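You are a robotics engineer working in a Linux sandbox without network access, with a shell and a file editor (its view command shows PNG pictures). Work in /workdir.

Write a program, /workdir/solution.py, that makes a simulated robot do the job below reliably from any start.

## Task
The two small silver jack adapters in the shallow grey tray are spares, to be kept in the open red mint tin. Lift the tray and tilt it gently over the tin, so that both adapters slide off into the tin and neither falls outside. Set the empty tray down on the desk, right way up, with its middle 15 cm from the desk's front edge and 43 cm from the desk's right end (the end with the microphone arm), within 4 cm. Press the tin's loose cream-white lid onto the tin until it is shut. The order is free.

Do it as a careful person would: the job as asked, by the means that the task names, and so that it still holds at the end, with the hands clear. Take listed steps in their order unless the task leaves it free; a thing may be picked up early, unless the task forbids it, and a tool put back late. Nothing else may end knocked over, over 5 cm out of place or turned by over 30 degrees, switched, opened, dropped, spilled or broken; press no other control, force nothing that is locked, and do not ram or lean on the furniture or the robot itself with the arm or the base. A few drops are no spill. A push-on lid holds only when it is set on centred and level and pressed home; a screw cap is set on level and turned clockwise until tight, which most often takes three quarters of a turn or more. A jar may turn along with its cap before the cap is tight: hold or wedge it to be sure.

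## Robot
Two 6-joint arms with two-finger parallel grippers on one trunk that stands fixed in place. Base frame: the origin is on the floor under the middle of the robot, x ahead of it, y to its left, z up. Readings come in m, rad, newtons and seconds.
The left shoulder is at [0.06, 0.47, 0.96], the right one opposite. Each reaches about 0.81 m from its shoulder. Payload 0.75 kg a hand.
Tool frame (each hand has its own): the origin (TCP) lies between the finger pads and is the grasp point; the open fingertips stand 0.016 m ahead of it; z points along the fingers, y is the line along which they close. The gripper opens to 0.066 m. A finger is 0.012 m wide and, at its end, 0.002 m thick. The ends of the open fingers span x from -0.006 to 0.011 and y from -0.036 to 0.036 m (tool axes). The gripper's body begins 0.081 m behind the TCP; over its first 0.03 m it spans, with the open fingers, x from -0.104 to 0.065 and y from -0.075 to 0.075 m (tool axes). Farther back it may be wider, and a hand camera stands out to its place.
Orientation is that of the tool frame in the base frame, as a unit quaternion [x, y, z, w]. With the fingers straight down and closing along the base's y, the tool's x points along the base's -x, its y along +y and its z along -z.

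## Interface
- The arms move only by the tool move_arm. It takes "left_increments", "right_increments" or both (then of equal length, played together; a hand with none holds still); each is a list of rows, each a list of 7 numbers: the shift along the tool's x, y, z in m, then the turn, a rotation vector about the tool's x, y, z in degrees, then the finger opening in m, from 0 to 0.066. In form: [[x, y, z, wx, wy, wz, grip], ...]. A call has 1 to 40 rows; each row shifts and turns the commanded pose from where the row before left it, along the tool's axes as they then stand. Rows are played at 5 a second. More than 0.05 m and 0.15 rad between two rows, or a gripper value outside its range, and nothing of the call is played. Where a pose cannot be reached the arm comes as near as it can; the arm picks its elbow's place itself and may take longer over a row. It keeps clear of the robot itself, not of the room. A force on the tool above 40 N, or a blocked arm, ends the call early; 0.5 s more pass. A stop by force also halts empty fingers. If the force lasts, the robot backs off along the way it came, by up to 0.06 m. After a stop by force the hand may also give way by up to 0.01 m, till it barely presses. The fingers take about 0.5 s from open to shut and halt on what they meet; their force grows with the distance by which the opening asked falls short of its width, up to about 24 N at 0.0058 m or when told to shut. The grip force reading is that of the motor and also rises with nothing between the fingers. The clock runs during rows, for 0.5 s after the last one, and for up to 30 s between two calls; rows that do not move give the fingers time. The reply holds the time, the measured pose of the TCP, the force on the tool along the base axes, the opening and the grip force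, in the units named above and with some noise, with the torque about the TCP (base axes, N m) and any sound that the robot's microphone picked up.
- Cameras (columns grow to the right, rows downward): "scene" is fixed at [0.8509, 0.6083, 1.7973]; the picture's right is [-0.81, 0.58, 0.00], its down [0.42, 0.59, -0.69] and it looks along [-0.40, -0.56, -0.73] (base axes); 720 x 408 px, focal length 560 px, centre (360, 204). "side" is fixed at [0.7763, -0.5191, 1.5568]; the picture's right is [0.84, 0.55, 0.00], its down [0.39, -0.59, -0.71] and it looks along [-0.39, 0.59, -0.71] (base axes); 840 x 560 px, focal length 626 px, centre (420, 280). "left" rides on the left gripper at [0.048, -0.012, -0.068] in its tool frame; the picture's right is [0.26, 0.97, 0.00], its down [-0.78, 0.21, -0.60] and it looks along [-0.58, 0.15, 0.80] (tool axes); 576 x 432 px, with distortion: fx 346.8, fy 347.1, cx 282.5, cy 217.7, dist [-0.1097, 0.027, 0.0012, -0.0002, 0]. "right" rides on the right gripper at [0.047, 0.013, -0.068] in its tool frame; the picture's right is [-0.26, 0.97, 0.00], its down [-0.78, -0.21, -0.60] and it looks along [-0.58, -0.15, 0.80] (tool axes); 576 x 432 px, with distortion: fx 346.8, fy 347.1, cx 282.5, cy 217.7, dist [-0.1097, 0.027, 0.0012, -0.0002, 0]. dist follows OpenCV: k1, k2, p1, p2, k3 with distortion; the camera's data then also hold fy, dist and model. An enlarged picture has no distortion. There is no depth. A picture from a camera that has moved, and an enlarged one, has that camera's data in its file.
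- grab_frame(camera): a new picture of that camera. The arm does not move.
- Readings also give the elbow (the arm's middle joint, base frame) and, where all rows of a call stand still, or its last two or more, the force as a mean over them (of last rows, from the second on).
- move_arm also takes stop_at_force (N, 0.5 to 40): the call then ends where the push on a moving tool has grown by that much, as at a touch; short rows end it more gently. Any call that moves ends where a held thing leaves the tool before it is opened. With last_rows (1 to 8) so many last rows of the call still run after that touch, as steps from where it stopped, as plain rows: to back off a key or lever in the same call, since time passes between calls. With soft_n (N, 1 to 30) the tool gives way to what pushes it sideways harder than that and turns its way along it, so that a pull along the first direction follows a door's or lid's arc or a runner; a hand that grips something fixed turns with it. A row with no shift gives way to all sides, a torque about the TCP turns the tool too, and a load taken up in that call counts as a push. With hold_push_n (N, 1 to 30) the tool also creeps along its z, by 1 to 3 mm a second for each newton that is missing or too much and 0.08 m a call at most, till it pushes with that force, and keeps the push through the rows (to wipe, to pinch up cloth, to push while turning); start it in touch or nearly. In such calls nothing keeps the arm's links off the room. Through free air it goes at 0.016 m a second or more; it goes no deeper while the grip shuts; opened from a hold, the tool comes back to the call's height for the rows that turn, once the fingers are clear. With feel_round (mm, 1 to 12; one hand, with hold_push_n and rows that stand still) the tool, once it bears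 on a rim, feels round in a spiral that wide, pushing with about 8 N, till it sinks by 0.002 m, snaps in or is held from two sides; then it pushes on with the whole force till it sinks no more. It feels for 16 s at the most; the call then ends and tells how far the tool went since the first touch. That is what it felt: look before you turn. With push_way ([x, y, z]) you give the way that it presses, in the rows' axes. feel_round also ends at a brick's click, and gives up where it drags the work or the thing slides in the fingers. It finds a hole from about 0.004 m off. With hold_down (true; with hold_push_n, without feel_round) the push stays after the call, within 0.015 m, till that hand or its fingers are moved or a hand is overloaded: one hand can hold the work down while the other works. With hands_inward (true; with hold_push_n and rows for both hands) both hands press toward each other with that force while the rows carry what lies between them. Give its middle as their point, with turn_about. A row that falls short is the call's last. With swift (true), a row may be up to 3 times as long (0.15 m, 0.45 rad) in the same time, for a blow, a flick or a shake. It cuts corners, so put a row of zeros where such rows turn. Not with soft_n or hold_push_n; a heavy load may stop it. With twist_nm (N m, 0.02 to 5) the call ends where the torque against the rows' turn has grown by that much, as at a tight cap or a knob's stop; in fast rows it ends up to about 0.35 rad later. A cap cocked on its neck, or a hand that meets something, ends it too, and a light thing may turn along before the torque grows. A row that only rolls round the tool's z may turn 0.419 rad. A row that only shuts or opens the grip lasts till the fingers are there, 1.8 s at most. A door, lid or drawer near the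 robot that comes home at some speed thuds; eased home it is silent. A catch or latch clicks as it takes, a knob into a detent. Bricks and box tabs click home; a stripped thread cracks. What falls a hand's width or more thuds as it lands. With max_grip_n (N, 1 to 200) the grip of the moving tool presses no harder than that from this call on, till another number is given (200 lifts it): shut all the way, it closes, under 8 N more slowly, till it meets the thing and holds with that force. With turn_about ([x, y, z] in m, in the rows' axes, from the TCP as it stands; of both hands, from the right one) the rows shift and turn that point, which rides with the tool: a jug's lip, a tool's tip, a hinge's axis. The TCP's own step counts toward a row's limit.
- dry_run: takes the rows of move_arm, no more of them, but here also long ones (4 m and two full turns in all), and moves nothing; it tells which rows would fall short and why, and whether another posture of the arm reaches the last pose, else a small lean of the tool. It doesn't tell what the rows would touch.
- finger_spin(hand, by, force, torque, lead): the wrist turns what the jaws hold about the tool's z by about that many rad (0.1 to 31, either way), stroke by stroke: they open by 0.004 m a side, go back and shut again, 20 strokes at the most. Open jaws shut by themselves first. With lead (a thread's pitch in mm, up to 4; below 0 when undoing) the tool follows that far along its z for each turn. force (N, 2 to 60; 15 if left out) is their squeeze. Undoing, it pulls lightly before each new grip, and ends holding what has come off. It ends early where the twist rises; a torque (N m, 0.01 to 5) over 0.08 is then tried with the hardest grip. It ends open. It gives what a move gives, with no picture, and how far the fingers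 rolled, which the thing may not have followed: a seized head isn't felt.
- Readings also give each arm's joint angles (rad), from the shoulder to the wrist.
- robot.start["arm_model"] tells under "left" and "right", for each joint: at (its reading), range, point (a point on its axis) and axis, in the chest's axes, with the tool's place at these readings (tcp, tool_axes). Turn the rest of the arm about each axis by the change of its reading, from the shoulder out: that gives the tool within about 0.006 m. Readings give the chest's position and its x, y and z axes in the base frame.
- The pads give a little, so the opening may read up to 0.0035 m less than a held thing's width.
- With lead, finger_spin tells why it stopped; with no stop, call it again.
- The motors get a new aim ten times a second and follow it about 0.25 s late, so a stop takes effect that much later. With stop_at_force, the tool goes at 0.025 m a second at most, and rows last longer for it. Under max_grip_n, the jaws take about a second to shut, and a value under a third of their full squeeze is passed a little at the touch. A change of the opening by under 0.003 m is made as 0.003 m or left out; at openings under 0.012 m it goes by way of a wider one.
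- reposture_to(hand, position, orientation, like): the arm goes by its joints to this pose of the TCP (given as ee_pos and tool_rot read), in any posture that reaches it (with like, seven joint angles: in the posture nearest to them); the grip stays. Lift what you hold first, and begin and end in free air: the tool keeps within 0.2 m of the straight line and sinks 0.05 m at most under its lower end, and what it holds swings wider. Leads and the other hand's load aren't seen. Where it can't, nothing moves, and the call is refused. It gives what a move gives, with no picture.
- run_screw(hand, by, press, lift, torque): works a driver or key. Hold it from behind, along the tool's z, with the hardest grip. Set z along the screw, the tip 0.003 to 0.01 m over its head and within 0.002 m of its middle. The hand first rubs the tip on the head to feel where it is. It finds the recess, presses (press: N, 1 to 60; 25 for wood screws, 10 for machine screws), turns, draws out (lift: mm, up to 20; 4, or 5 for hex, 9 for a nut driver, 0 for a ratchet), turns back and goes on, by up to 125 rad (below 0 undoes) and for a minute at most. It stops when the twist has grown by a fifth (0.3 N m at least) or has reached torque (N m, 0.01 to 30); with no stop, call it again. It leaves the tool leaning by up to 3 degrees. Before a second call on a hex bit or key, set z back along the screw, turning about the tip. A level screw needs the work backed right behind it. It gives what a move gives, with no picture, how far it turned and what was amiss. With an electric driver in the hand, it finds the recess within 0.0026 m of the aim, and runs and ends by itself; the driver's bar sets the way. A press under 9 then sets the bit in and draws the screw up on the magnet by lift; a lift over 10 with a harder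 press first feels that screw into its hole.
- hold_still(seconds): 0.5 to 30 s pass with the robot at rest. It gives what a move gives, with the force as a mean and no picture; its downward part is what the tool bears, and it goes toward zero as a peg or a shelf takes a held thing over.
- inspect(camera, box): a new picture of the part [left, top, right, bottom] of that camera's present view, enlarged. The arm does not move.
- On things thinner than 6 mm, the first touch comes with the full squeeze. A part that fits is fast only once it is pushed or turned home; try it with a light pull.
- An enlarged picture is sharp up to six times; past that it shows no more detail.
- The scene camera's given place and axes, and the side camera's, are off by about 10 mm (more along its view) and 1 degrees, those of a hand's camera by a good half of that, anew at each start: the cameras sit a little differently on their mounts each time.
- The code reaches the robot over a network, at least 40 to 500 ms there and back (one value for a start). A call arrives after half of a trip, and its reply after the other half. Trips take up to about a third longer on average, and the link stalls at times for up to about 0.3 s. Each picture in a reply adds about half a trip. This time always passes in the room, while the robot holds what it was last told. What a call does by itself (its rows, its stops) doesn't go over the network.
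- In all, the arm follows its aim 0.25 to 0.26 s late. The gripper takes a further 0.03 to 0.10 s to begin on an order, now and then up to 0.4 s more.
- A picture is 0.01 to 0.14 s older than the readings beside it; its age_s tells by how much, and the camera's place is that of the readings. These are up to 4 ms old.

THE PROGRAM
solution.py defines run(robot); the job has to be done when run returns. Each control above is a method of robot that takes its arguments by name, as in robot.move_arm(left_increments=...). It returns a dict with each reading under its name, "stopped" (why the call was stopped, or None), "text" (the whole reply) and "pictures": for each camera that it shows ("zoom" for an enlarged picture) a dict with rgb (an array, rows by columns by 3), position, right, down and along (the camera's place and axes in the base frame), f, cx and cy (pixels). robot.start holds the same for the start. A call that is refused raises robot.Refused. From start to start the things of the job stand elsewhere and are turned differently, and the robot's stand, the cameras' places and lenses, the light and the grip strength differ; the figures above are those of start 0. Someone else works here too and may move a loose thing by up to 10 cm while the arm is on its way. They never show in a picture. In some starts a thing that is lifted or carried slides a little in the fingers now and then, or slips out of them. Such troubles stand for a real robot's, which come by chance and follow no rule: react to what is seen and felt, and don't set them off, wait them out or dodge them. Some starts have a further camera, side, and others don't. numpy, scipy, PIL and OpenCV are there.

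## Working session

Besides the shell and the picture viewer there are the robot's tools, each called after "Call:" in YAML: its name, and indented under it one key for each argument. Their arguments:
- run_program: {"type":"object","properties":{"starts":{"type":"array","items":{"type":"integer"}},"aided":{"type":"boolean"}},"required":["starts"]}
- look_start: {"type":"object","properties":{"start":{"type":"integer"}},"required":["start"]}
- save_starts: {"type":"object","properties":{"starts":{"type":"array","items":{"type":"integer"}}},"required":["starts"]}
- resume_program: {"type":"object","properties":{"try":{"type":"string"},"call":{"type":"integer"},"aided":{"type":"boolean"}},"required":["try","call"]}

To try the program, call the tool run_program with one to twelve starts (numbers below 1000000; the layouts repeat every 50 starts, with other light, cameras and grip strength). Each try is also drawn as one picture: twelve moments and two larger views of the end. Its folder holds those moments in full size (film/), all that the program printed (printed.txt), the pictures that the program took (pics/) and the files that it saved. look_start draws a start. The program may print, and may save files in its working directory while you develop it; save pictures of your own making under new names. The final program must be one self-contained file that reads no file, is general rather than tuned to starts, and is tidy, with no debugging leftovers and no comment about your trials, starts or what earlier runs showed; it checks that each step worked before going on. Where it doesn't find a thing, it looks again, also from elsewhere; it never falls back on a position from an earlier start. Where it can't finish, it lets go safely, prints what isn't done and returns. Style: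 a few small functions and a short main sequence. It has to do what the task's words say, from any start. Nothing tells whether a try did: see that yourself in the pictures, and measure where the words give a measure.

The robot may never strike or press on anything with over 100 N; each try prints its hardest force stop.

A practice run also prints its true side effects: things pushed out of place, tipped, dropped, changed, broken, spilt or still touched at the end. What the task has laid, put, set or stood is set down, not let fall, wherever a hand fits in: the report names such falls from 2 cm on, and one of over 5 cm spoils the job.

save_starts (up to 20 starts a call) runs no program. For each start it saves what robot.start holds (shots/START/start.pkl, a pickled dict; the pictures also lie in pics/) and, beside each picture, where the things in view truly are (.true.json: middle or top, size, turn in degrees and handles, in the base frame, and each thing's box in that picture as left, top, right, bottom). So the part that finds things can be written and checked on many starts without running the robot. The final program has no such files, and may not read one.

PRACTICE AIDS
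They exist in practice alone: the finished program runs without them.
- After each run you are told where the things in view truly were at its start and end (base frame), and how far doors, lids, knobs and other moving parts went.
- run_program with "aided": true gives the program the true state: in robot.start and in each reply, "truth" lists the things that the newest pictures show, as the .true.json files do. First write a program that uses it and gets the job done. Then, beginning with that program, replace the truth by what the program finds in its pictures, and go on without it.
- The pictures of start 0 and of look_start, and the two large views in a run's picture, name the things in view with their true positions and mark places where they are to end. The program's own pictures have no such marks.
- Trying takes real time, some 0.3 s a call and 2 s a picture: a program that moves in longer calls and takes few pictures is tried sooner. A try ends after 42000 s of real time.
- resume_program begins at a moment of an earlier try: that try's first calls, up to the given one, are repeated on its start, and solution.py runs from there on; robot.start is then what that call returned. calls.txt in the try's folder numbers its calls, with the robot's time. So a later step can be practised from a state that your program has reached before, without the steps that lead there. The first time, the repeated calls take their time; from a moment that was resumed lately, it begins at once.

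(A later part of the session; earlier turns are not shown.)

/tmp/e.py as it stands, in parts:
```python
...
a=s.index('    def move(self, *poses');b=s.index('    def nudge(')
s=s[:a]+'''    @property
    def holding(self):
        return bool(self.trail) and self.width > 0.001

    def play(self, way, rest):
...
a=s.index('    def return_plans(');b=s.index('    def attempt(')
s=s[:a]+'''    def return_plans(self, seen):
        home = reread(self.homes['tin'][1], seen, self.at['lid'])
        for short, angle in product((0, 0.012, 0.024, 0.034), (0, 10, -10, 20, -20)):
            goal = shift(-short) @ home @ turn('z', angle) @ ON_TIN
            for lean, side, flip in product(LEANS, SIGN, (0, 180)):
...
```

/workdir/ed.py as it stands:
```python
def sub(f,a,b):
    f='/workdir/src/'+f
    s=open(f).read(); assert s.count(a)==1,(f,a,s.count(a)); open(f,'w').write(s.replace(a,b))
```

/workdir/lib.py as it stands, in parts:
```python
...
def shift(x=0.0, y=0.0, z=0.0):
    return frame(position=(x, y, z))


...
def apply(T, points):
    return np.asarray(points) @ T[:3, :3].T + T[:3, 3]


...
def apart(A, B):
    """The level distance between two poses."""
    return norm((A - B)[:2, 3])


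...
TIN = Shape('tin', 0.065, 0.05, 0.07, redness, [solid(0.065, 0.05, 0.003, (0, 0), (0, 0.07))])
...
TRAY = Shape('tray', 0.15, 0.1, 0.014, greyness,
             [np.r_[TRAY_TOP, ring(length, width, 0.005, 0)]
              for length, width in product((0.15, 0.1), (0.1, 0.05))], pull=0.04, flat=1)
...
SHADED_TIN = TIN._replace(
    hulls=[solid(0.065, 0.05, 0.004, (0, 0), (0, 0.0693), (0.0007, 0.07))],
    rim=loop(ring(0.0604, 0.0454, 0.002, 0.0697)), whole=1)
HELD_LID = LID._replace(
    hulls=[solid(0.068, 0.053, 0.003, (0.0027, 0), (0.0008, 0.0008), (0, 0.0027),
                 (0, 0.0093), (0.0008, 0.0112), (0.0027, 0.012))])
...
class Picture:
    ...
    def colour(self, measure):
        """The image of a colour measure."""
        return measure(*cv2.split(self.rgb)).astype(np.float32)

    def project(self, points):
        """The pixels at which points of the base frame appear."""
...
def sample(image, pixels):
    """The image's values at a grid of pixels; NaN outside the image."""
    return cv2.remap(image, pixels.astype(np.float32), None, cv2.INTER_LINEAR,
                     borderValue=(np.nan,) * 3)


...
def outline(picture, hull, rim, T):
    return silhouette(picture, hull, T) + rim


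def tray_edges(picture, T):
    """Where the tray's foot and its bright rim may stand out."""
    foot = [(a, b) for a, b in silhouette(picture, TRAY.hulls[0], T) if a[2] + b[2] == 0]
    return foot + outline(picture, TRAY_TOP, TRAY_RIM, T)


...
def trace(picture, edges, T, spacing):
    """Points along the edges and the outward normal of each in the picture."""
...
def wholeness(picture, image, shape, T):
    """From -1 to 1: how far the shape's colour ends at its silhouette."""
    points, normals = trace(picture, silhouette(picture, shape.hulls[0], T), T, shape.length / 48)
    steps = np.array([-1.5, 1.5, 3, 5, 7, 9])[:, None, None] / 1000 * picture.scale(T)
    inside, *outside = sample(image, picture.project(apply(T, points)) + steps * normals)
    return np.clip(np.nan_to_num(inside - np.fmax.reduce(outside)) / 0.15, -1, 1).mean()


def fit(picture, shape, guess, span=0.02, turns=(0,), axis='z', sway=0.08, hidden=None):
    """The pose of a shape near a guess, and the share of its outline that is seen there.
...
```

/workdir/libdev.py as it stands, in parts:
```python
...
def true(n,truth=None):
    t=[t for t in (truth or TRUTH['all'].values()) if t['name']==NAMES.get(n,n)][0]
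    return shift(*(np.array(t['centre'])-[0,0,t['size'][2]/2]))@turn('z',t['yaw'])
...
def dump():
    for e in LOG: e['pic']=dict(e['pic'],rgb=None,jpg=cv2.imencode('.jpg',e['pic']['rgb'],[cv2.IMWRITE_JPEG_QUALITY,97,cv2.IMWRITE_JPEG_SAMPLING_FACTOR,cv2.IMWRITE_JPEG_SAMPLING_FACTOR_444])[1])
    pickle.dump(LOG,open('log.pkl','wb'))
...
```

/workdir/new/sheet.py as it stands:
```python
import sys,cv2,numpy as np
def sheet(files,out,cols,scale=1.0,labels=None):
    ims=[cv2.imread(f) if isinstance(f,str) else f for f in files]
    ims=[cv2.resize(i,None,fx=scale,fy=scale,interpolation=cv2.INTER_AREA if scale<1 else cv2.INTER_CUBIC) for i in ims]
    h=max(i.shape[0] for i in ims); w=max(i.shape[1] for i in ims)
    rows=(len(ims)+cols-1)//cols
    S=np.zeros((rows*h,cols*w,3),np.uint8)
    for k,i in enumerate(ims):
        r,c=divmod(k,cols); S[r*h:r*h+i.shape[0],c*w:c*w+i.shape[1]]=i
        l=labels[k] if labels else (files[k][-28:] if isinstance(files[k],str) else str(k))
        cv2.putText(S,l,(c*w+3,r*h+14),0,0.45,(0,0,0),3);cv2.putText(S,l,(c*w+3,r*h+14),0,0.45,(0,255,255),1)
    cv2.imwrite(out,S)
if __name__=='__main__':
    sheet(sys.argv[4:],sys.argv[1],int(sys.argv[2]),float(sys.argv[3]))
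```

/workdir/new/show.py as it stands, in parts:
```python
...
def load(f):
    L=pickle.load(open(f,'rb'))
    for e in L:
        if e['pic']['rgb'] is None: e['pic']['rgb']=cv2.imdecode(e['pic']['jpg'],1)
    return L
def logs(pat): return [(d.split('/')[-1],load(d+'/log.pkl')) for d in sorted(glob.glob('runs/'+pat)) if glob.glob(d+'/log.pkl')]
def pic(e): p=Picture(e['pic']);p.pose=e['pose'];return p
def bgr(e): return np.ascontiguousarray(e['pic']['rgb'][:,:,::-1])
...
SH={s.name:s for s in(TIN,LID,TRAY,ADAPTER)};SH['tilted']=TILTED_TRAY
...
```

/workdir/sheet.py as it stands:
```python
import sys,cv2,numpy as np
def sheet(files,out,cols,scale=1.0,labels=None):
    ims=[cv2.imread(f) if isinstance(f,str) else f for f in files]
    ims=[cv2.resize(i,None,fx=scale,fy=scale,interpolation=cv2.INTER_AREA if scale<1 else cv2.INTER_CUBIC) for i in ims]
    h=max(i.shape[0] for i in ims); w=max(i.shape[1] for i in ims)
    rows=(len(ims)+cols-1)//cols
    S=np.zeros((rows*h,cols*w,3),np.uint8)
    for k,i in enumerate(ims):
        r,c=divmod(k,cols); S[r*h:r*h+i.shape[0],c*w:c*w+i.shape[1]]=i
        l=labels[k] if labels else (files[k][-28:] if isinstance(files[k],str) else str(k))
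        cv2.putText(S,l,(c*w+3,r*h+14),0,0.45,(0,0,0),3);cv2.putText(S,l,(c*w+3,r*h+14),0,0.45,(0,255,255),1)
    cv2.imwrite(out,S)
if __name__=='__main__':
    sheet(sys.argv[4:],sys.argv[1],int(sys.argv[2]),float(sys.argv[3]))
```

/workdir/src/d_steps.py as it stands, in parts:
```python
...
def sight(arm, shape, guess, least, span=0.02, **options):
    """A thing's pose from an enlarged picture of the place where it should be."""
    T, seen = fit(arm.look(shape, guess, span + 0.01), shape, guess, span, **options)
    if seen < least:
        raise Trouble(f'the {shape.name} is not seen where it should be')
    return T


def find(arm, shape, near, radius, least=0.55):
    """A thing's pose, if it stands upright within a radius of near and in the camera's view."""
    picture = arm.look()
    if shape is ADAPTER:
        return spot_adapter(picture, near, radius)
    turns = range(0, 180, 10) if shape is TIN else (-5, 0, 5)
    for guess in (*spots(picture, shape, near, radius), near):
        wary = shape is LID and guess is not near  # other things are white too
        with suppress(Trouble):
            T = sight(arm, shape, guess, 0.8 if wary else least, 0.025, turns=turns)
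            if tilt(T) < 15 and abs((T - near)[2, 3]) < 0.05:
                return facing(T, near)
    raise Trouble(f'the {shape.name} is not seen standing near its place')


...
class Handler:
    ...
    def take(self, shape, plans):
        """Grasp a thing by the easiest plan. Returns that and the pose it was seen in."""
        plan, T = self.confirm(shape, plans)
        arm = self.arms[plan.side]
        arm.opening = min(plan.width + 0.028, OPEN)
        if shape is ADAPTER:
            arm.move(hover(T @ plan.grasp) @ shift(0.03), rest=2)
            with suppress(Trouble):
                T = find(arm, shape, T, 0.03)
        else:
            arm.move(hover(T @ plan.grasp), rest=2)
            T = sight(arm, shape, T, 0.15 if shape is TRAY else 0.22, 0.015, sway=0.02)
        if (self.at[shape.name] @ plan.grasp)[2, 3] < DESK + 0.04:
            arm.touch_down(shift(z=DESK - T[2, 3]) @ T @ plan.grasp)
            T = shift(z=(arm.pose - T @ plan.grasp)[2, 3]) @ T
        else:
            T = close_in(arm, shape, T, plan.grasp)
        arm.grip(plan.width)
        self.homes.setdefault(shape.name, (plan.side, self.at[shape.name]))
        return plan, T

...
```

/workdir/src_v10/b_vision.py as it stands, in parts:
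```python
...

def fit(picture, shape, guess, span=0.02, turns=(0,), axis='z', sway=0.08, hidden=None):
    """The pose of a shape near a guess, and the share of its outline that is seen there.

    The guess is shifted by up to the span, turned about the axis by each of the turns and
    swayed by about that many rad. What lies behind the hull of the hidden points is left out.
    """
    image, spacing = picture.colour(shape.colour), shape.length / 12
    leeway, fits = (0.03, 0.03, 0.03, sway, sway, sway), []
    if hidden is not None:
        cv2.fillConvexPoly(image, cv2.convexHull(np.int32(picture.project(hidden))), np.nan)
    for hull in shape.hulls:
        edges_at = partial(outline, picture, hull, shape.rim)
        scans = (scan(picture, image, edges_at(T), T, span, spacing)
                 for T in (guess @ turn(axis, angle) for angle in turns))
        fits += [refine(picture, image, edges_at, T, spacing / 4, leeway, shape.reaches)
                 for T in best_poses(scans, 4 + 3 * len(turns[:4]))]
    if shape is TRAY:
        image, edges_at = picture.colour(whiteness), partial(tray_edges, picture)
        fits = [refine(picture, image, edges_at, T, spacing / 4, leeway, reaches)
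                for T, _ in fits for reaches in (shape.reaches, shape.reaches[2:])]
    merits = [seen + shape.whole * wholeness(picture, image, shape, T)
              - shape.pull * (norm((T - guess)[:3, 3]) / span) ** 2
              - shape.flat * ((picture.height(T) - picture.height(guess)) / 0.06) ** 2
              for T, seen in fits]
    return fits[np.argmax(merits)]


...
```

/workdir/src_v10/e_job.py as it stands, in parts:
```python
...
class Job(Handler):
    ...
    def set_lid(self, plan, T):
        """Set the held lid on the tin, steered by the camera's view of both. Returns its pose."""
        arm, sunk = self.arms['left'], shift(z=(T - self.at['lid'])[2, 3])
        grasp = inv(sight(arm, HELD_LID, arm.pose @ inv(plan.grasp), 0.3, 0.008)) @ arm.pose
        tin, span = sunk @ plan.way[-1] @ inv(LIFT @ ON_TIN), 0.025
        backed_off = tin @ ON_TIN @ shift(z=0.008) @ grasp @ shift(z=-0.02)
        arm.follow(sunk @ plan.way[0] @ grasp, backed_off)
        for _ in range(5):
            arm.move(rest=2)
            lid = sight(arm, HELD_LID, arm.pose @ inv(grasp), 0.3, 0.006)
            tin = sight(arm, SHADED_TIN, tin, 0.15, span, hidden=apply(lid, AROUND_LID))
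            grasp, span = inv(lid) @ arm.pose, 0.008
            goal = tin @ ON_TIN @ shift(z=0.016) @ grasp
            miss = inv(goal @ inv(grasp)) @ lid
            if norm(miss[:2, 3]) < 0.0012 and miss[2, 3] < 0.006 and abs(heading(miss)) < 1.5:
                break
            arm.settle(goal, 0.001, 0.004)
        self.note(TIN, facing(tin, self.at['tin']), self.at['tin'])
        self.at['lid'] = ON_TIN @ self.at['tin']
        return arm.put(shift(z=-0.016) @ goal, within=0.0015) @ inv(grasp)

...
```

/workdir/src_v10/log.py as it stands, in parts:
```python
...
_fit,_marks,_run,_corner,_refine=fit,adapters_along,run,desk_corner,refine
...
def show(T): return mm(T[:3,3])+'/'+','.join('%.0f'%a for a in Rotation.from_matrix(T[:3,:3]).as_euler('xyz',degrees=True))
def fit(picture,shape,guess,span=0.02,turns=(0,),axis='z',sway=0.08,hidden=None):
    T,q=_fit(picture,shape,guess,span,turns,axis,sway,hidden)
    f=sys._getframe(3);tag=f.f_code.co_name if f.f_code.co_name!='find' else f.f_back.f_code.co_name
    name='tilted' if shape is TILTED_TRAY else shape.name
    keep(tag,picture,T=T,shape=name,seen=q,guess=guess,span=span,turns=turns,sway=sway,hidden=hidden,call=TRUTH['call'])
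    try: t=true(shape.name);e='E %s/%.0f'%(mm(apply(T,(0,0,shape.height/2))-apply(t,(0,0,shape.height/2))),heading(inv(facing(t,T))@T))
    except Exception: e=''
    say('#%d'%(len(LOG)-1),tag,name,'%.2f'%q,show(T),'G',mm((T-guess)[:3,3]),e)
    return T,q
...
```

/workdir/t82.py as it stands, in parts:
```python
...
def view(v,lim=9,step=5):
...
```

View /workdir/v/a.png

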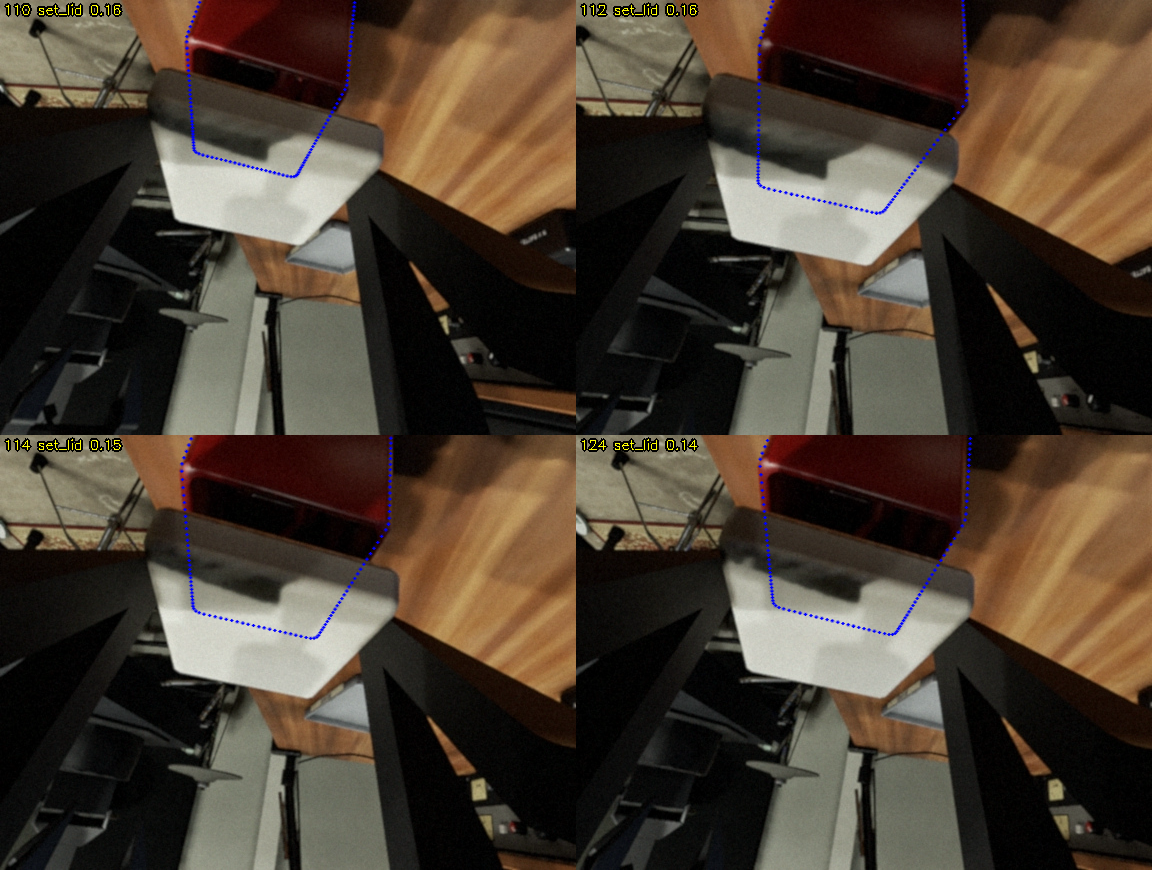

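```bash
cd /workdir; cat > t114.py <<'EOF'
from show import *
from multiprocessing import Pool
def job(d):
    out=[]
    L=load(d+'/log.pkl')
    es=[e for e in L if e['tag']=='set_lid' and e['shape']=='tin']
    if not d.endswith('100'): es=es[:1]
    else: es=es[::3]
    for e in es:
        p=pic(e);im=p.colour(redness)
        cv2.fillConvexPoly(im, cv2.convexHull(np.int32(p.project(e['hidden']))), np.nan)
        row=[(e['seen'],wholeness(p,im,SHADED_TIN,e['T']))]
        if e['span']>0.01:
            for dx,dy in ((.06,0),(-.06,0),(0,.06),(0,-.06),(.09,.02)):
                T,q=fit(p,SHADED_TIN,shift(dx,dy)@e['guess'],e['span'],hidden=e['hidden'])
                row.append((q,wholeness(p,im,SHADED_TIN,T)) if apart(T,e['T'])>0.008 else (-1,-1))
        out.append((d[5:],row))
    return out
with Pool(2) as P:
    for o in P.imap(job,sorted(glob.glob('runs/060_start*')+glob.glob('runs/057_start8*'))):
        for n,row in o: print(n,' | '.join('%.2f %.2f'%r if r[0]>=0 else 'found' for r in row))
EOF
OMP_NUM_THREADS=1 python3 t114.py
```

```text
057_start82 0.23 0.47 | 0.05 -0.03 | 0.14 0.17 | 0.13 0.17 | 0.14 0.31 | 0.06 0.01
057_start83 0.28 0.47 | 0.13 0.01 | 0.04 0.03 | 0.06 0.11 | 0.11 0.17 | 0.08 0.05
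057_start85 0.34 0.47 | 0.08 0.03 | 0.11 -0.00 | 0.10 0.12 | 0.12 0.19 | 0.08 0.03
057_start86 0.41 0.53 | 0.04 0.04 | 0.13 -0.00 | 0.10 0.15 | 0.12 0.23 | 0.05 -0.02
057_start87 0.38 0.53 | 0.08 0.05 | 0.11 0.10 | found | 0.15 0.23 | 0.09 0.05
057_start88 0.36 0.46 | 0.11 0.07 | 0.05 0.01 | 0.10 0.11 | 0.13 0.20 | 0.15 -0.11
057_start89 0.36 0.48 | 0.12 0.01 | 0.04 0.02 | 0.09 0.17 | 0.12 0.23 | 0.07 -0.06
060_start100 0.13 0.24 | 0.02 -0.02 | 0.07 -0.03 | 0.02 0.03 | 0.08 0.14 | 0.03 -0.01
060_start100 0.16 0.16 | 0.05 -0.02 | 0.08 -0.04 | 0.10 0.17 | 0.07 0.14 | 0.03 -0.05
060_start100 0.15 0.13 | 0.02 -0.02 | 0.07 -0.03 | 0.10 0.14 | 0.08 0.13 | 0.04 -0.01
060_start100 0.17 0.15 | 0.03 0.02 | 0.05 -0.01 | 0.12 0.17 | 0.10 0.11 | 0.01 -0.03
060_start100 0.14 0.15
060_start100 0.17 0.18 | 0.07 -0.04 | 0.09 0.06 | 0.12 0.12 | 0.09 0.09 | 0.00 -0.05
060_start100 0.15 0.14
060_start101 0.23 0.43 | 0.02 -0.04 | 0.12 0.05 | 0.06 0.07 | 0.14 0.14 | 0.05 -0.02
060_start102 0.33 0.50 | 0.14 -0.06 | 0.08 -0.07 | 0.09 0.14 | 0.11 0.19 | 0.02 -0.01
060_start103 0.42 0.57 | 0.12 0.05 | 0.08 0.05 | 0.12 0.11 | 0.12 0.14 | 0.13 0.09
060_start104 0.28 0.35 | 0.11 0.02 | 0.09 0.07 | 0.16 0.12 | 0.08 0.12 | 0.10 -0.02
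060_start105 0.28 0.50 | 0.07 -0.06 | 0.09 -0.02 | 0.09 0.13 | 0.11 0.22 | 0.05 0.02
060_start106 0.40 0.53 | 0.02 0.01 | 0.09 0.02 | 0.07 0.09 | 0.08 0.12 | 0.05 -0.00
060_start108 0.35 0.45 | 0.14 0.02 | 0.09 -0.04 | 0.10 0.11 | 0.11 0.16 | 0.10 -0.06
060_start109 0.27 0.47 | 0.04 -0.04 | 0.06 0.07 | 0.06 0.10 | 0.09 0.16 | 0.05 -0.00
060_start110 0.31 0.47 | 0.09 -0.04 | 0.06 -0.03 | 0.15 0.23 | 0.11 0.17 | 0.14 -0.02
060_start111 0.45 0.59 | 0.09 -0.00 | 0.07 0.07 | 0.10 0.14 | 0.11 0.06 | 0.13 0.06
060_start86 0.40 0.51 | 0.02 -0.01 | 0.10 0.03 | 0.07 0.04 | 0.12 0.17 | 0.05 -0.03
```

```bash
cd /workdir; cat > t115.py <<'EOF'
from show import *
ims=[]
for n,i in (('060_start100',112),('060_start100',124),('060_start104',None),('060_start101',None)):
    L=logs(n)[0][1]
    e=L[i] if i else [e for e in L if e['tag']=='set_lid' and e['shape']=='tin'][-1]
    p=pic(e);im=p.colour(redness)
    g=cv2.cvtColor(np.uint8(np.clip((im+.1)*300,0,255)),cv2.COLOR_GRAY2BGR)
    X,N=trace(p,outline(p,SHADED_TIN.hulls[0],SHADED_TIN.rim,e['T']),e['T'],.004)
    for u in p.project(apply(e['T'],X)): cv2.circle(g,tuple(np.round(u*8).astype(int).tolist()),8,(255,0,0),-1,cv2.LINE_AA,3)
    b=np.uint8(255*(bgr(e)/255.)**.6)
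    ims.append(np.hstack([b[:220,100:500],g[:220,100:500]]))
    if i==112: print([(u,v,p.rgb[v,u].round(),im[v,u].round(2)) for u,v in ((300,30),(220,20),(165,30),(420,90),(400,40),(260,85))])
cv2.imwrite('v/a.png',np.vstack(ims))
EOF
python3 t115.py
```

```text
[(300, 30, array([48., 11.,  7.], dtype=float32), np.float32(0.47)), (220, 20, array([44.,  4.,  2.], dtype=float32), np.float32(0.56)), (165, 30, array([157., 113.,  69.], dtype=float32), np.float32(0.1)), (420, 90, array([131.,  87.,  51.], dtype=float32), np.float32(0.14)), (400, 40, array([34., 20., 13.], dtype=float32), np.float32(0.15)), (260, 85, array([3., 1., 1.], dtype=float32), np.float32(0.07))]
```

View /workdir/v/a.png

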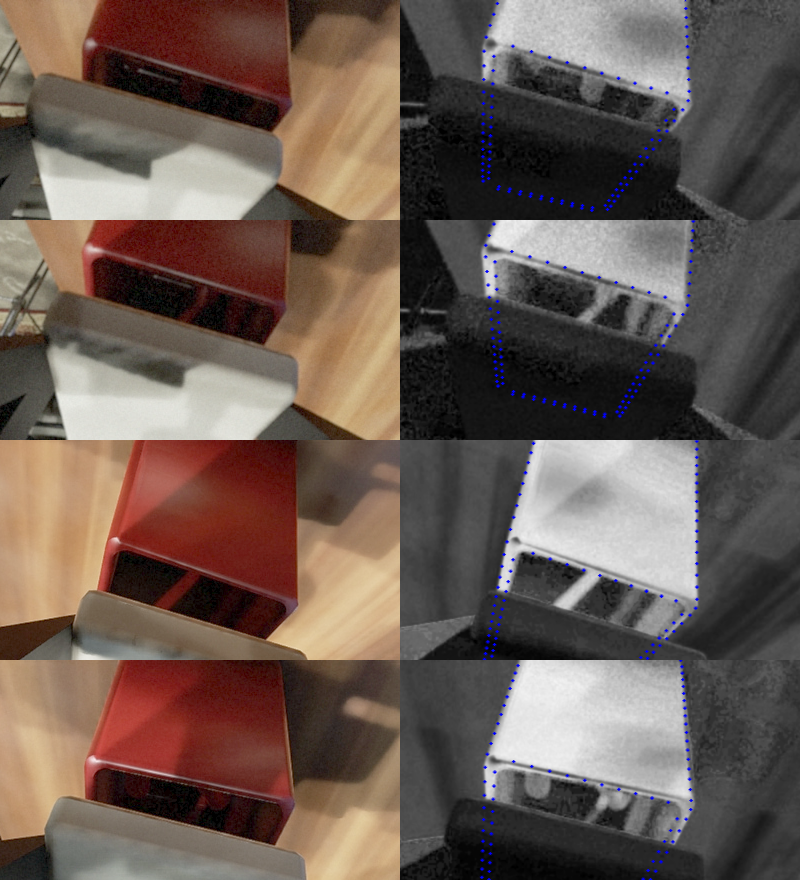

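```bash
cd /workdir; cat > t114.py <<'EOF'
from show import *
from multiprocessing import Pool
def vis(p,im,T):
    X,N=trace(p,outline(p,SHADED_TIN.hulls[0],SHADED_TIN.rim,T),T,.065/48)
    return np.mean(~np.isnan(sample(im,p.project(apply(T,X))[None])))
def job(d):
    out=[]
    L=load(d+'/log.pkl')
    es=[e for e in L if e['tag']=='set_lid' and e['shape']=='tin']
    for k,e in enumerate(es):
        p=pic(e);im=p.colour(redness)
        cv2.fillConvexPoly(im, cv2.convexHull(np.int32(p.project(e['hidden']))), np.nan)
        row=[(e['seen'],vis(p,im,e['T']),vis(p,im,e['guess']))]
        if e['span']>0.01 and k<9:
            for dx,dy in ((.06,0),(-.06,0),(0,.06),(0,-.06)):
                G=shift(dx,dy)@e['guess']
                T,q=fit(p,SHADED_TIN,G,e['span'],hidden=e['hidden'])
                if apart(T,e['T'])>0.008: row.append((q,vis(p,im,T),vis(p,im,G)))
        out.append((d[5:],row))
    return out
R=[]
with Pool(2) as P:
    for o in P.imap(job,sorted(glob.glob('runs/060_start*')+glob.glob('runs/057_start*')+glob.glob('runs/050_start*'))): R+=o
pickle.dump(R,open('v/r.pkl','wb'))
t=np.array([r[0] for n,r in R if not n.endswith('100')]);h=np.array([r[0] for n,r in R if n.endswith('100')]);f=np.array([x for n,r in R for x in r[1:]])
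for n,a in (('true',t),('100',h),('null',f)):
    print(n,len(a),'seen',np.percentile(a[:,0],[0,5,25,50,75,95,100]).round(2),'vis',np.percentile(a[:,1],[0,5,50,95,100]).round(2),'ratio',np.percentile(a[:,0]/np.maximum(a[:,1],.2),[0,5,25,50,75,95,100]).round(2))
EOF
OMP_NUM_THREADS=1 python3 t114.py
```

```text
true 103 seen [0.22 0.23 0.25 0.28 0.34 0.4  0.45] vis [0.28 0.29 0.36 0.46 0.54] ratio [0.6  0.69 0.76 0.82 0.86 0.9  0.96]
100 19 seen [0.1  0.12 0.14 0.15 0.16 0.17 0.2 ] vis [0.15 0.16 0.2  0.25 0.26] ratio [0.49 0.52 0.66 0.7  0.74 0.79 0.8 ]
null 155 seen [0.01 0.02 0.07 0.09 0.11 0.14 0.19] vis [0.16 0.26 0.45 0.82 0.9 ] ratio [0.03 0.07 0.12 0.18 0.27 0.38 0.48]
```

```bash
cd /workdir; python3 - <<'EOF'
import glob,re,collections,numpy as np
D=collections.defaultdict(list)
for f in glob.glob('runs/0[456][079]_start*/trace.txt'):
    if f[5:8] not in('049','050','057','060'): continue
    for l in open(f):
        w=l.split()
        if len(w)>5 and w[1].startswith('#') and w[3] in('tin','lid','tray','tilted'): D[w[2],w[3]].append((float(w[4]),f[5:-10]))
for k,v in sorted(D.items()):
    v.sort();a=np.array([x for x,_ in v]);print(k,len(a),np.percentile(a,[0,2,5,10,25,50,90]).round(2),[n[:3]+'_'+n[9:] for _,n in v[:4]])
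EOF
grep -h close_in runs/060_start*/trace.txt | cut -c1-110
```

```text
('close_in', 'lid') 11 [0.56 0.57 0.58 0.61 0.72 0.83 0.86] ['060_103', '060_108', '060_110', '060_104']
('close_in', 'tin') 12 [0.26 0.3  0.35 0.44 0.59 0.66 0.88] ['060_100', '060_86', '060_101', '060_105']
('examine', 'lid') 248 [0.04 0.84 0.87 0.91 0.94 0.96 0.99] ['049_61', '049_61', '049_61', '049_54']
('examine', 'tin') 192 [0.61 0.72 0.75 0.83 0.9  0.94 0.98] ['057_100', '049_58', '057_100', '057_100']
('examine', 'tray') 391 [0.58 0.66 0.68 0.69 0.72 0.75 0.78] ['050_76', '057_87', '060_111', '049_70']
('look_into_tin', 'tin') 50 [0.88 0.89 0.91 0.92 0.97 0.98 0.99] ['057_85', '050_75', '060_104', '049_67']
('pour', 'tin') 54 [0.92 0.93 0.94 0.95 0.96 0.97 0.99] ['060_100', '057_75', '049_67', '050_71']
('search', 'lid') 48 [0.86 0.92 0.93 0.97 0.99 0.99 1.  ] ['057_85', '057_82', '049_68', '049_62']
('search', 'tin') 48 [0.75 0.8  0.83 0.84 0.87 0.9  0.99] ['050_79', '050_80', '060_108', '049_58']
('search', 'tray') 52 [0.13 0.21 0.3  0.62 0.79 0.82 0.85] ['060_106', '060_106', '060_106', '060_106']
('set_lid', 'lid') 217 [0.6  0.64 0.66 0.68 0.7  0.72 0.8 ] ['049_68', '057_87', '050_66', '050_66']
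('set_lid', 'tin') 161 [0.1  0.13 0.15 0.17 0.24 0.27 0.37] ['060_100', '060_100', '060_100', '060_100']
('take', 'lid') 104 [0.56 0.67 0.7  0.75 0.85 0.91 0.97] ['049_66', '049_66', '050_66', '049_60']
('take', 'tin') 67 [0.02 0.08 0.1  0.11 0.29 0.63 0.91] ['057_89', '049_54', '050_66', '049_61']
('take', 'tray') 114 [0.25 0.27 0.3  0.3  0.34 0.38 0.5 ] ['057_87', '050_73', '060_105', '060_108']
('tilt_tray', 'tilted') 502 [0.47 0.57 0.61 0.64 0.71 0.75 0.81] ['060_100', '049_68', '050_75', '049_68']
('view_desk', 'tray') 254 [0.   0.02 0.05 0.12 0.18 0.46 0.73] ['049_66', '049_66', '050_71', '050_71']
('watch_tin', 'tin') 553 [0.73 0.77 0.83 0.87 0.9  0.94 0.98] ['049_64', '049_54', '050_76', '050_79']
156 #49 close_in tin 0.26 628,51,796/-1,1,-87 G -3,-0,1 E 6,6,-4/0
79 #20 close_in tin 0.59 584,2,797/0,1,19 G -0,-0,-0 E 6,-1,-3/-0
324 #69 close_in lid 0.85 429,2,870/1,-2,83 G 1,0,0 E 0,6,-0/-0
83 #21 close_in tin 0.63 513,25,797/-4,1,80 G -1,-1,-1 E 2,7,-3/2
313 #66 close_in lid 0.86 427,-6,865/-3,1,85 G -1,3,-0 E 1,9,-5/1
85 #20 close_in tin 0.90 356,43,797/0,-1,-30 G -1,-0,-0 E 5,-6,-3/-1
338 #67 close_in lid 0.56 427,2,862/1,-1,-95 G -1,-1,-0 E 0,-6,-8/-0
80 #20 close_in tin 0.76 518,26,797/4,-1,-57 G -1,-1,0 E 2,-10,-3/-6
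335 #70 close_in lid 0.75 430,-37,862/5,1,-94 G -2,-3,0 E -3,-12,-8/-5
106 #24 close_in tin 0.59 564,-9,799/2,-0,71 G 0,-0,-0 E 1,4,-1/-0
347 #71 close_in lid 0.83 429,-0,869/2,-1,83 G 1,0,1 E 1,5,-1/-1
88 #24 close_in tin 0.68 594,-15,796/2,-0,35 G 1,-0,0 E 7,-2,-4/-1
313 #69 close_in lid 0.85 431,-2,870/3,-1,86 G 1,3,0 E 3,6,0/-2
83 #20 close_in tin 0.81 534,97,796/-1,-0,-3 G 0,0,-0 E 4,-3,-4/1
302 #63 close_in lid 0.61 429,-1,866/0,-1,-95 G -0,-1,0 E -0,-8,-4/2
79 #20 close_in tin 0.64 571,51,798/-3,-1,-79 G 0,1,-0 E -1,-5,-2/2
414 #88 close_in lid 0.77 427,0,870/-4,-1,-102 G -1,-5,0 E -3,-9,-0/2
93 #28 close_in tin 0.82 321,64,792/-1,4,-9 G 3,-0,1 E 3,12,-8/3
316 #75 close_in lid 0.69 431,-2,875/-4,-5,-95 G 2,0,0 E 1,-1,5/1
83 #20 close_in tin 0.89 356,47,790/-1,-4,64 G -2,-3,1 E -1,6,-10/-9
306 #65 close_in lid 0.94 430,7,874/0,-4,95 G 1,-2,0 E -0,8,4/-0
76 #20 close_in tin 0.42 565,62,797/-2,0,27 G -2,-1,1 E -1,-10,-4/0
296 #63 close_in lid 0.86 420,24,862/-4,1,86 G -2,2,3 E -8,14,-8/3
```

```bash
cd /workdir; cat > t116.py <<'EOF'
from show import *
R=[]
for d in sorted(glob.glob('runs/060_start*')+glob.glob('runs/057_start*')+glob.glob('runs/050_start*')+glob.glob('runs/049_start*')):
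    L=pickle.load(open(d+'/log.pkl','rb'))
    for i,e in enumerate(L):
        if e['tag'] in('take','close_in') and e['shape']=='tin':
            e['pic']['rgb']=cv2.imdecode(e['pic']['jpg'],1);p=pic(e);T=e['T']
            X,N=trace(p,outline(p,TIN.hulls[0],[],T),T,.065/48)
            v=np.mean(~np.isnan(sample(p.colour(redness),p.project(apply(T,X))[None])))
            t=true('tin',e['truth'].values())
            R.append((round(e['seen'],2),round(v,2),round(e['seen']/max(v,.2),2),round(1000*apart(T,t)),e['tag'],d[5:],i))
for r in sorted(R)[:34]: print(*r)
print(min(r[2] for r in R if r[0]>.25))
EOF
python3 t116.py
```

```text
0.02 1.0 0.02 76 take 057_start89 19
0.08 0.72 0.11 104 take 049_start54 19
0.08 0.77 0.1 73 take 050_start66 31
0.1 1.0 0.1 62 take 049_start61 19
0.11 0.41 0.27 102 take 057_start100 44
0.11 0.47 0.23 91 take 057_start88 19
0.11 0.81 0.13 69 take 050_start77 19
0.11 1.0 0.11 31 take 049_start69 19
0.14 1.0 0.14 82 take 050_start78 21
0.26 0.36 0.71 9 close_in 060_start100 49
0.27 0.32 0.84 8 take 057_start100 81
0.27 0.32 0.85 8 take 057_start100 73
0.27 0.33 0.82 10 take 057_start100 57
0.28 0.33 0.83 7 take 057_start100 69
0.28 0.33 0.83 8 take 057_start100 65
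0.28 0.34 0.81 7 take 057_start100 53
0.28 0.34 0.81 8 take 057_start100 77
0.28 0.35 0.8 8 take 057_start100 61
0.29 0.34 0.86 8 take 057_start100 49
0.34 0.38 0.9 11 take 060_start100 48
0.42 0.53 0.79 10 close_in 060_start86 20
0.45 0.49 0.91 7 take 050_start73 19
0.53 0.65 0.83 9 take 060_start102 20
0.54 0.56 0.95 9 take 057_start86 19
0.54 0.56 0.96 9 take 060_start86 19
0.56 0.63 0.89 10 take 049_start54 24
0.58 0.67 0.86 7 take 050_start75 22
0.59 0.63 0.93 9 take 049_start61 24
0.59 0.66 0.9 5 close_in 060_start105 24
0.59 0.71 0.83 5 close_in 060_start101 20
0.59 1.0 0.59 1 take 057_start87 24
0.6 0.62 0.97 8 take 049_start67 19
0.6 0.65 0.92 6 take 057_start107 19
0.6 0.67 0.89 11 take 050_start71 59
0.59
```

```bash
cd /workdir; cat > t117.py <<'EOF'
from show import *
import collections
D=collections.defaultdict(list)
for d in sorted(glob.glob('runs/060_start*')+glob.glob('runs/057_start*')+glob.glob('runs/050_start*')+glob.glob('runs/049_start*')):
    L=pickle.load(open(d+'/log.pkl','rb'))
    for i,e in enumerate(L):
        if 'span' in e and e['tag'] in('take','close_in','set_lid','tilt_tray','look_into_tin'):
            e['pic']['rgb']=cv2.imdecode(e['pic']['jpg'],1);p=pic(e);T=e['T'];sh=SH[e['shape']]
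            if e['tag']=='set_lid': sh=SHADED_TIN if sh is TIN else HELD_LID
            im=p.colour(sh.colour)
            if e['hidden'] is not None: cv2.fillConvexPoly(im, cv2.convexHull(np.int32(p.project(e['hidden']))), np.nan)
            X,N=trace(p,tray_edges(p,T) if sh is TRAY else outline(p,sh.hulls[0],sh.rim,T),T,sh.length/48)
            v=np.mean(~np.isnan(sample(im,p.project(apply(T,X))[None])))
            D[e['tag'],e['shape']].append((e['seen']/max(v,.2),v,d[5:8]+'_'+d[14:]+'#%d'%i))
for k,v in sorted(D.items()):
    v.sort();a=np.array([x[:2] for x in v]);print(k,len(a),np.percentile(a[:,0],[0,2,5,10,25,50,90]).round(2),'vis',np.percentile(a[:,1],[0,50,100]).round(2),[x[2] for x in v[:3]])
EOF
python3 t117.py
```

```text
('close_in', 'lid') 11 [0.56 0.57 0.59 0.61 0.72 0.83 0.86] vis [1. 1. 1.] ['060_103#67', '060_108#63', '060_110#75']
('close_in', 'tin') 12 [0.71 0.73 0.76 0.8  0.82 0.86 0.9 ] vis [0.36 0.75 1.  ] ['060_100#49', '060_86#20', '060_110#28']
('look_into_tin', 'tin') 50 [0.88 0.89 0.91 0.92 0.97 0.98 0.99] vis [1. 1. 1.] ['057_85#53', '050_75#53', '060_104#50']
('set_lid', 'lid') 217 [0.6  0.64 0.66 0.67 0.7  0.72 0.8 ] vis [1. 1. 1.] ['049_68#61', '057_87#69', '050_66#77']
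('set_lid', 'tin') 161 [0.49 0.6  0.64 0.7  0.75 0.8  0.89] vis [0.15 0.33 0.54] ['060_100#156', '060_100#92', '060_100#98']
('take', 'lid') 104 [0.56 0.68 0.71 0.8  0.88 0.92 0.97] vis [0.7 1.  1. ] ['049_66#100', '049_66#112', '050_66#76']
('take', 'tin') 67 [0.02 0.1  0.11 0.19 0.83 0.89 0.95] vis [0.32 0.77 1.  ] ['057_89#19', '049_61#19', '050_66#31']
('take', 'tray') 114 [0.44 0.46 0.49 0.53 0.59 0.66 0.87] vis [0.37 0.58 0.81] ['050_73#23', '049_69#28', '060_105#28']
('tilt_tray', 'tilted') 502 [0.47 0.57 0.61 0.64 0.71 0.75 0.81] vis [1. 1. 1.] ['060_100#56', '049_68#32', '050_75#34']
```

```bash
cd /workdir; cat > e1.py <<'EOF'
from ed import sub
sub('b_vision.py', '''def fit(picture, shape, guess, span=0.02, turns=(0,), axis='z', sway=0.08, hidden=None):
    """The pose of a shape near a guess, and the share of its outline that is seen there.

    The guess is shifted by up to the span, turned about the axis by each of the turns and
    swayed by about that many rad. What lies behind the hull of the hidden points is left out.
    """''', '''def fit(picture, shape, guess, span, turns=(0,), axis='z', sway=0.08, hidden=None, shown=0.2):
    """The pose of a shape near a guess, and the share of its outline in view that agrees.

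    The guess is shifted by up to the span, turned about the axis by each of the turns and
    swayed by about that many rad. What lies behind the hull of the hidden points is left out.
    At least the share shown of the outline counts as in view.
    """''')
sub('b_vision.py', '''    return fits[np.argmax(merits)]
''', '''    T, seen = fits[np.argmax(merits)]
    points, _ = trace(picture, edges_at(T), T, spacing / 4)
    in_view = np.isfinite(sample(image, picture.project(apply(T, [points])))).mean()
    return T, seen / max(in_view, shown)
''')
sub('d_steps.py', "0.8 if wary else least, 0.025, turns=turns)", "0.8 if wary else least, 0.025, turns=turns, shown=1)")
sub('d_steps.py', "0.15 if shape is TRAY else 0.22, 0.015", "0.28 if shape is TRAY else 0.4, 0.015")
sub('e_job.py', "tin = sight(arm, SHADED_TIN, tin, 0.15, span,", "tin = sight(arm, SHADED_TIN, tin, 0.4, span,")
sub('log.py', "sway=0.08,hidden=None):\n    T,q=_fit(picture,shape,guess,span,turns,axis,sway,hidden)", "sway=0.08,hidden=None,shown=0.2):\n    T,q=_fit(picture,shape,guess,span,turns,axis,sway,hidden,shown)")
EOF
python3 e1.py; python3 lint.py; ./mk.sh log; cat > t118.py <<'EOF'
from show import *
L=logs('060_start100')[0][1]
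for i in (48,49,110,124,156):
    e=L[i];sh=SH[e['shape']] if e['tag']!='set_lid' else SHADED_TIN
    print(i,e['tag'],e['seen'],fit(pic(e),sh,e['guess'],e['span'],e['turns'],sway=e['sway'],hidden=e['hidden'])[1])
EOF
python3 t118.py; for s in 100 104 105 109; do echo == $s; ./brief.sh 060_start$s 0 999 'took|TROUBLE|STOP|STEP|red_|rings|MIC|LIDON|SOUND' | grep -v view_desk | head -22 | cut -c1-110; done
```

```text
undefined set() unused {'run'}
48 take 0.3381665717102211 0.9001953955187678
49 close_in 0.2582486874876411 0.7177165896026968
110 set_lid 0.16276211039836036 0.7804105784458425
124 set_lid 0.13885501977289472 0.6919361536127826
156 set_lid 0.09871438472070986 0.4569910498249983
== 100
79 ==== STEP survey True [('tin', '623,44,800', 93), ('lid', '500,100,800', -90)]
100 took tray right lean 20 to 490,-301,800/0,0,65
104 STOP right elbow 83 stopped in row 7 (right hand): the held thing left the tool; the commanded pose 
104 move TROUBLE the right arm has stopped in row 7 (right hand): the held thing left the tool; the commanded 
127 took tray right lean 20 to 490,-301,800/0,0,65
159 took tin left lean 50 to 430,-0,800/0,0,-95
194 took tray right lean 25 to 461,-19,947/-65,0,74
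270 STOP right elbow 90 stopped in row 10 (right hand): the held thing left the tool; the commanded pose
270 move TROUBLE the right arm has stopped in row 10 (right hand): the held thing left the tool; the commanded
272 MIC 73 nudge
273 MIC 70 park
290 ==== STEP fill_tin True [('tin', '416,-5,800', 73), ('lid', '500,100,800', -90)]
294 ==== STEP place_tray True [('tin', '416,-5,800', 73), ('lid', '500,100,800', -90)]
306 #87 rings True
323 took lid left lean 20 to 419,-7,895/0,0,73
333 set_lid TROUBLE the tin is not seen where it should be
366 took lid left lean 20 to 419,-8,895/0,0,74
376 set_lid TROUBLE the tin is not seen where it should be
410 took lid left lean 20 to 418,-7,895/0,0,74
420 set_lid TROUBLE the tin is not seen where it should be
452 took lid left lean 30 to 419,-7,895/0,0,74
476 set_lid TROUBLE the tin is not seen where it should be
== 104
33 ==== STEP survey True [('tin', '514,35,800', 129), ('lid', '400,100,800', -90)]
52 took tray right lean 20 to 393,-305,800/0,0,65
84 took tin left lean 30 to 430,-30,800/0,0,-95
120 took tray right lean 25 to 479,-46,947/-65,0,84
225 #51 rings True
226 ==== STEP fill_tin True [('tin', '432,-23,800', 90), ('lid', '400,100,800', -90)]
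230 ==== STEP place_tray True [('tin', '432,-23,800', 90), ('lid', '400,100,800', -90)]
254 took lid left lean 30 to 436,-40,895/0,0,84
256 STOP left elbow 102 stopped in row 5 (left hand): the held thing left the tool; the commanded pose i
256 move TROUBLE the left arm has stopped in row 5 (left hand): the held thing left the tool; the commanded po
279 took lid left lean 30 to 436,-40,895/0,0,84
309 LIDON 0,-1,71/0,0,2
319 SOUND heard: snap
324 ==== STEP shut_tin True [('tin', '433,-25,800', 89), ('lid', '433,-25,870', -89)]
339 took lid left lean 30 to 523,20,870/0,0,-57
356 ==== STEP return_tin True [('tin', '525,32,800', 125), ('lid', '525,32,870', -53)]
== 105
32 ==== STEP survey True [('tin', '564,-14,800', 71), ('lid', '500,100,800', -90)]
52 took tray right lean 20 to 491,-304,800/0,0,65
56 STOP right elbow 85 stopped in row 9 (right hand): the held thing left the tool; the commanded pose 
56 move TROUBLE the right arm has stopped in row 9 (right hand): the held thing left the tool; the commanded p
79 took tray right lean 20 to 491,-304,800/0,0,65
110 took tin right lean 40 to 430,-0,800/0,0,85
149 took tray right lean 25 to 479,-4,947/-65,0,84
243 #53 rings True
244 ==== STEP fill_tin True [('tin', '430,-6,800', 85), ('lid', '500,100,800', -90)]
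248 ==== STEP place_tray True [('tin', '430,-6,800', 85), ('lid', '500,100,800', -90)]
266 took lid left lean 20 to 435,-1,895/0,0,85
314 LIDON -0,1,71/0,0,-2
328 SOUND heard: snap
334 ==== STEP shut_tin True [('tin', '428,-5,800', 84), ('lid', '428,-5,870', -96)]
349 took lid right lean 40 to 567,-14,870/0,0,70
366 ==== STEP return_tin True [('tin', '566,-16,800', 70), ('lid', '566,-16,870', -110)]
== 109
32 ==== STEP survey True [('tin', '574,57,800', 99), ('lid', '500,100,800', -90)]
54 took tray right lean 20 to 493,-296,800/0,0,65
88 took tin left lean 40 to 430,-0,800/0,0,-95
127 took tray right lean 25 to 480,5,947/-65,0,86
135 STOP right elbow 116 stopped in row 1 (right hand): the held thing left the tool; the commanded pose 
135 move TROUBLE the right arm has stopped in row 1 (right hand): the held thing left the tool; the commanded 
168 took tray right lean 20 to 493,-296,800/0,0,65
209 took tray right lean 25 to 481,5,947/-65,0,86
318 #68 rings True
319 ==== STEP fill_tin True [('tin', '431,6,800', 77), ('lid', '499,100,800', -91)]
323 ==== STEP place_tray True [('tin', '431,6,800', 77), ('lid', '499,100,800', -91)]
342 took lid left lean 20 to 435,13,895/0,0,-99
385 LIDON 0,-1,71/0,0,-1
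398 SOUND heard: snap
402 ==== STEP shut_tin True [('tin', '431,9,800', 77), ('lid', '431,9,870', -104)]
423 took lid left lean 50 to 579,62,870/0,0,-78
441 ==== STEP return_tin True [('tin', '577,70,800', 98), ('lid', '577,70,870', -82)]
```

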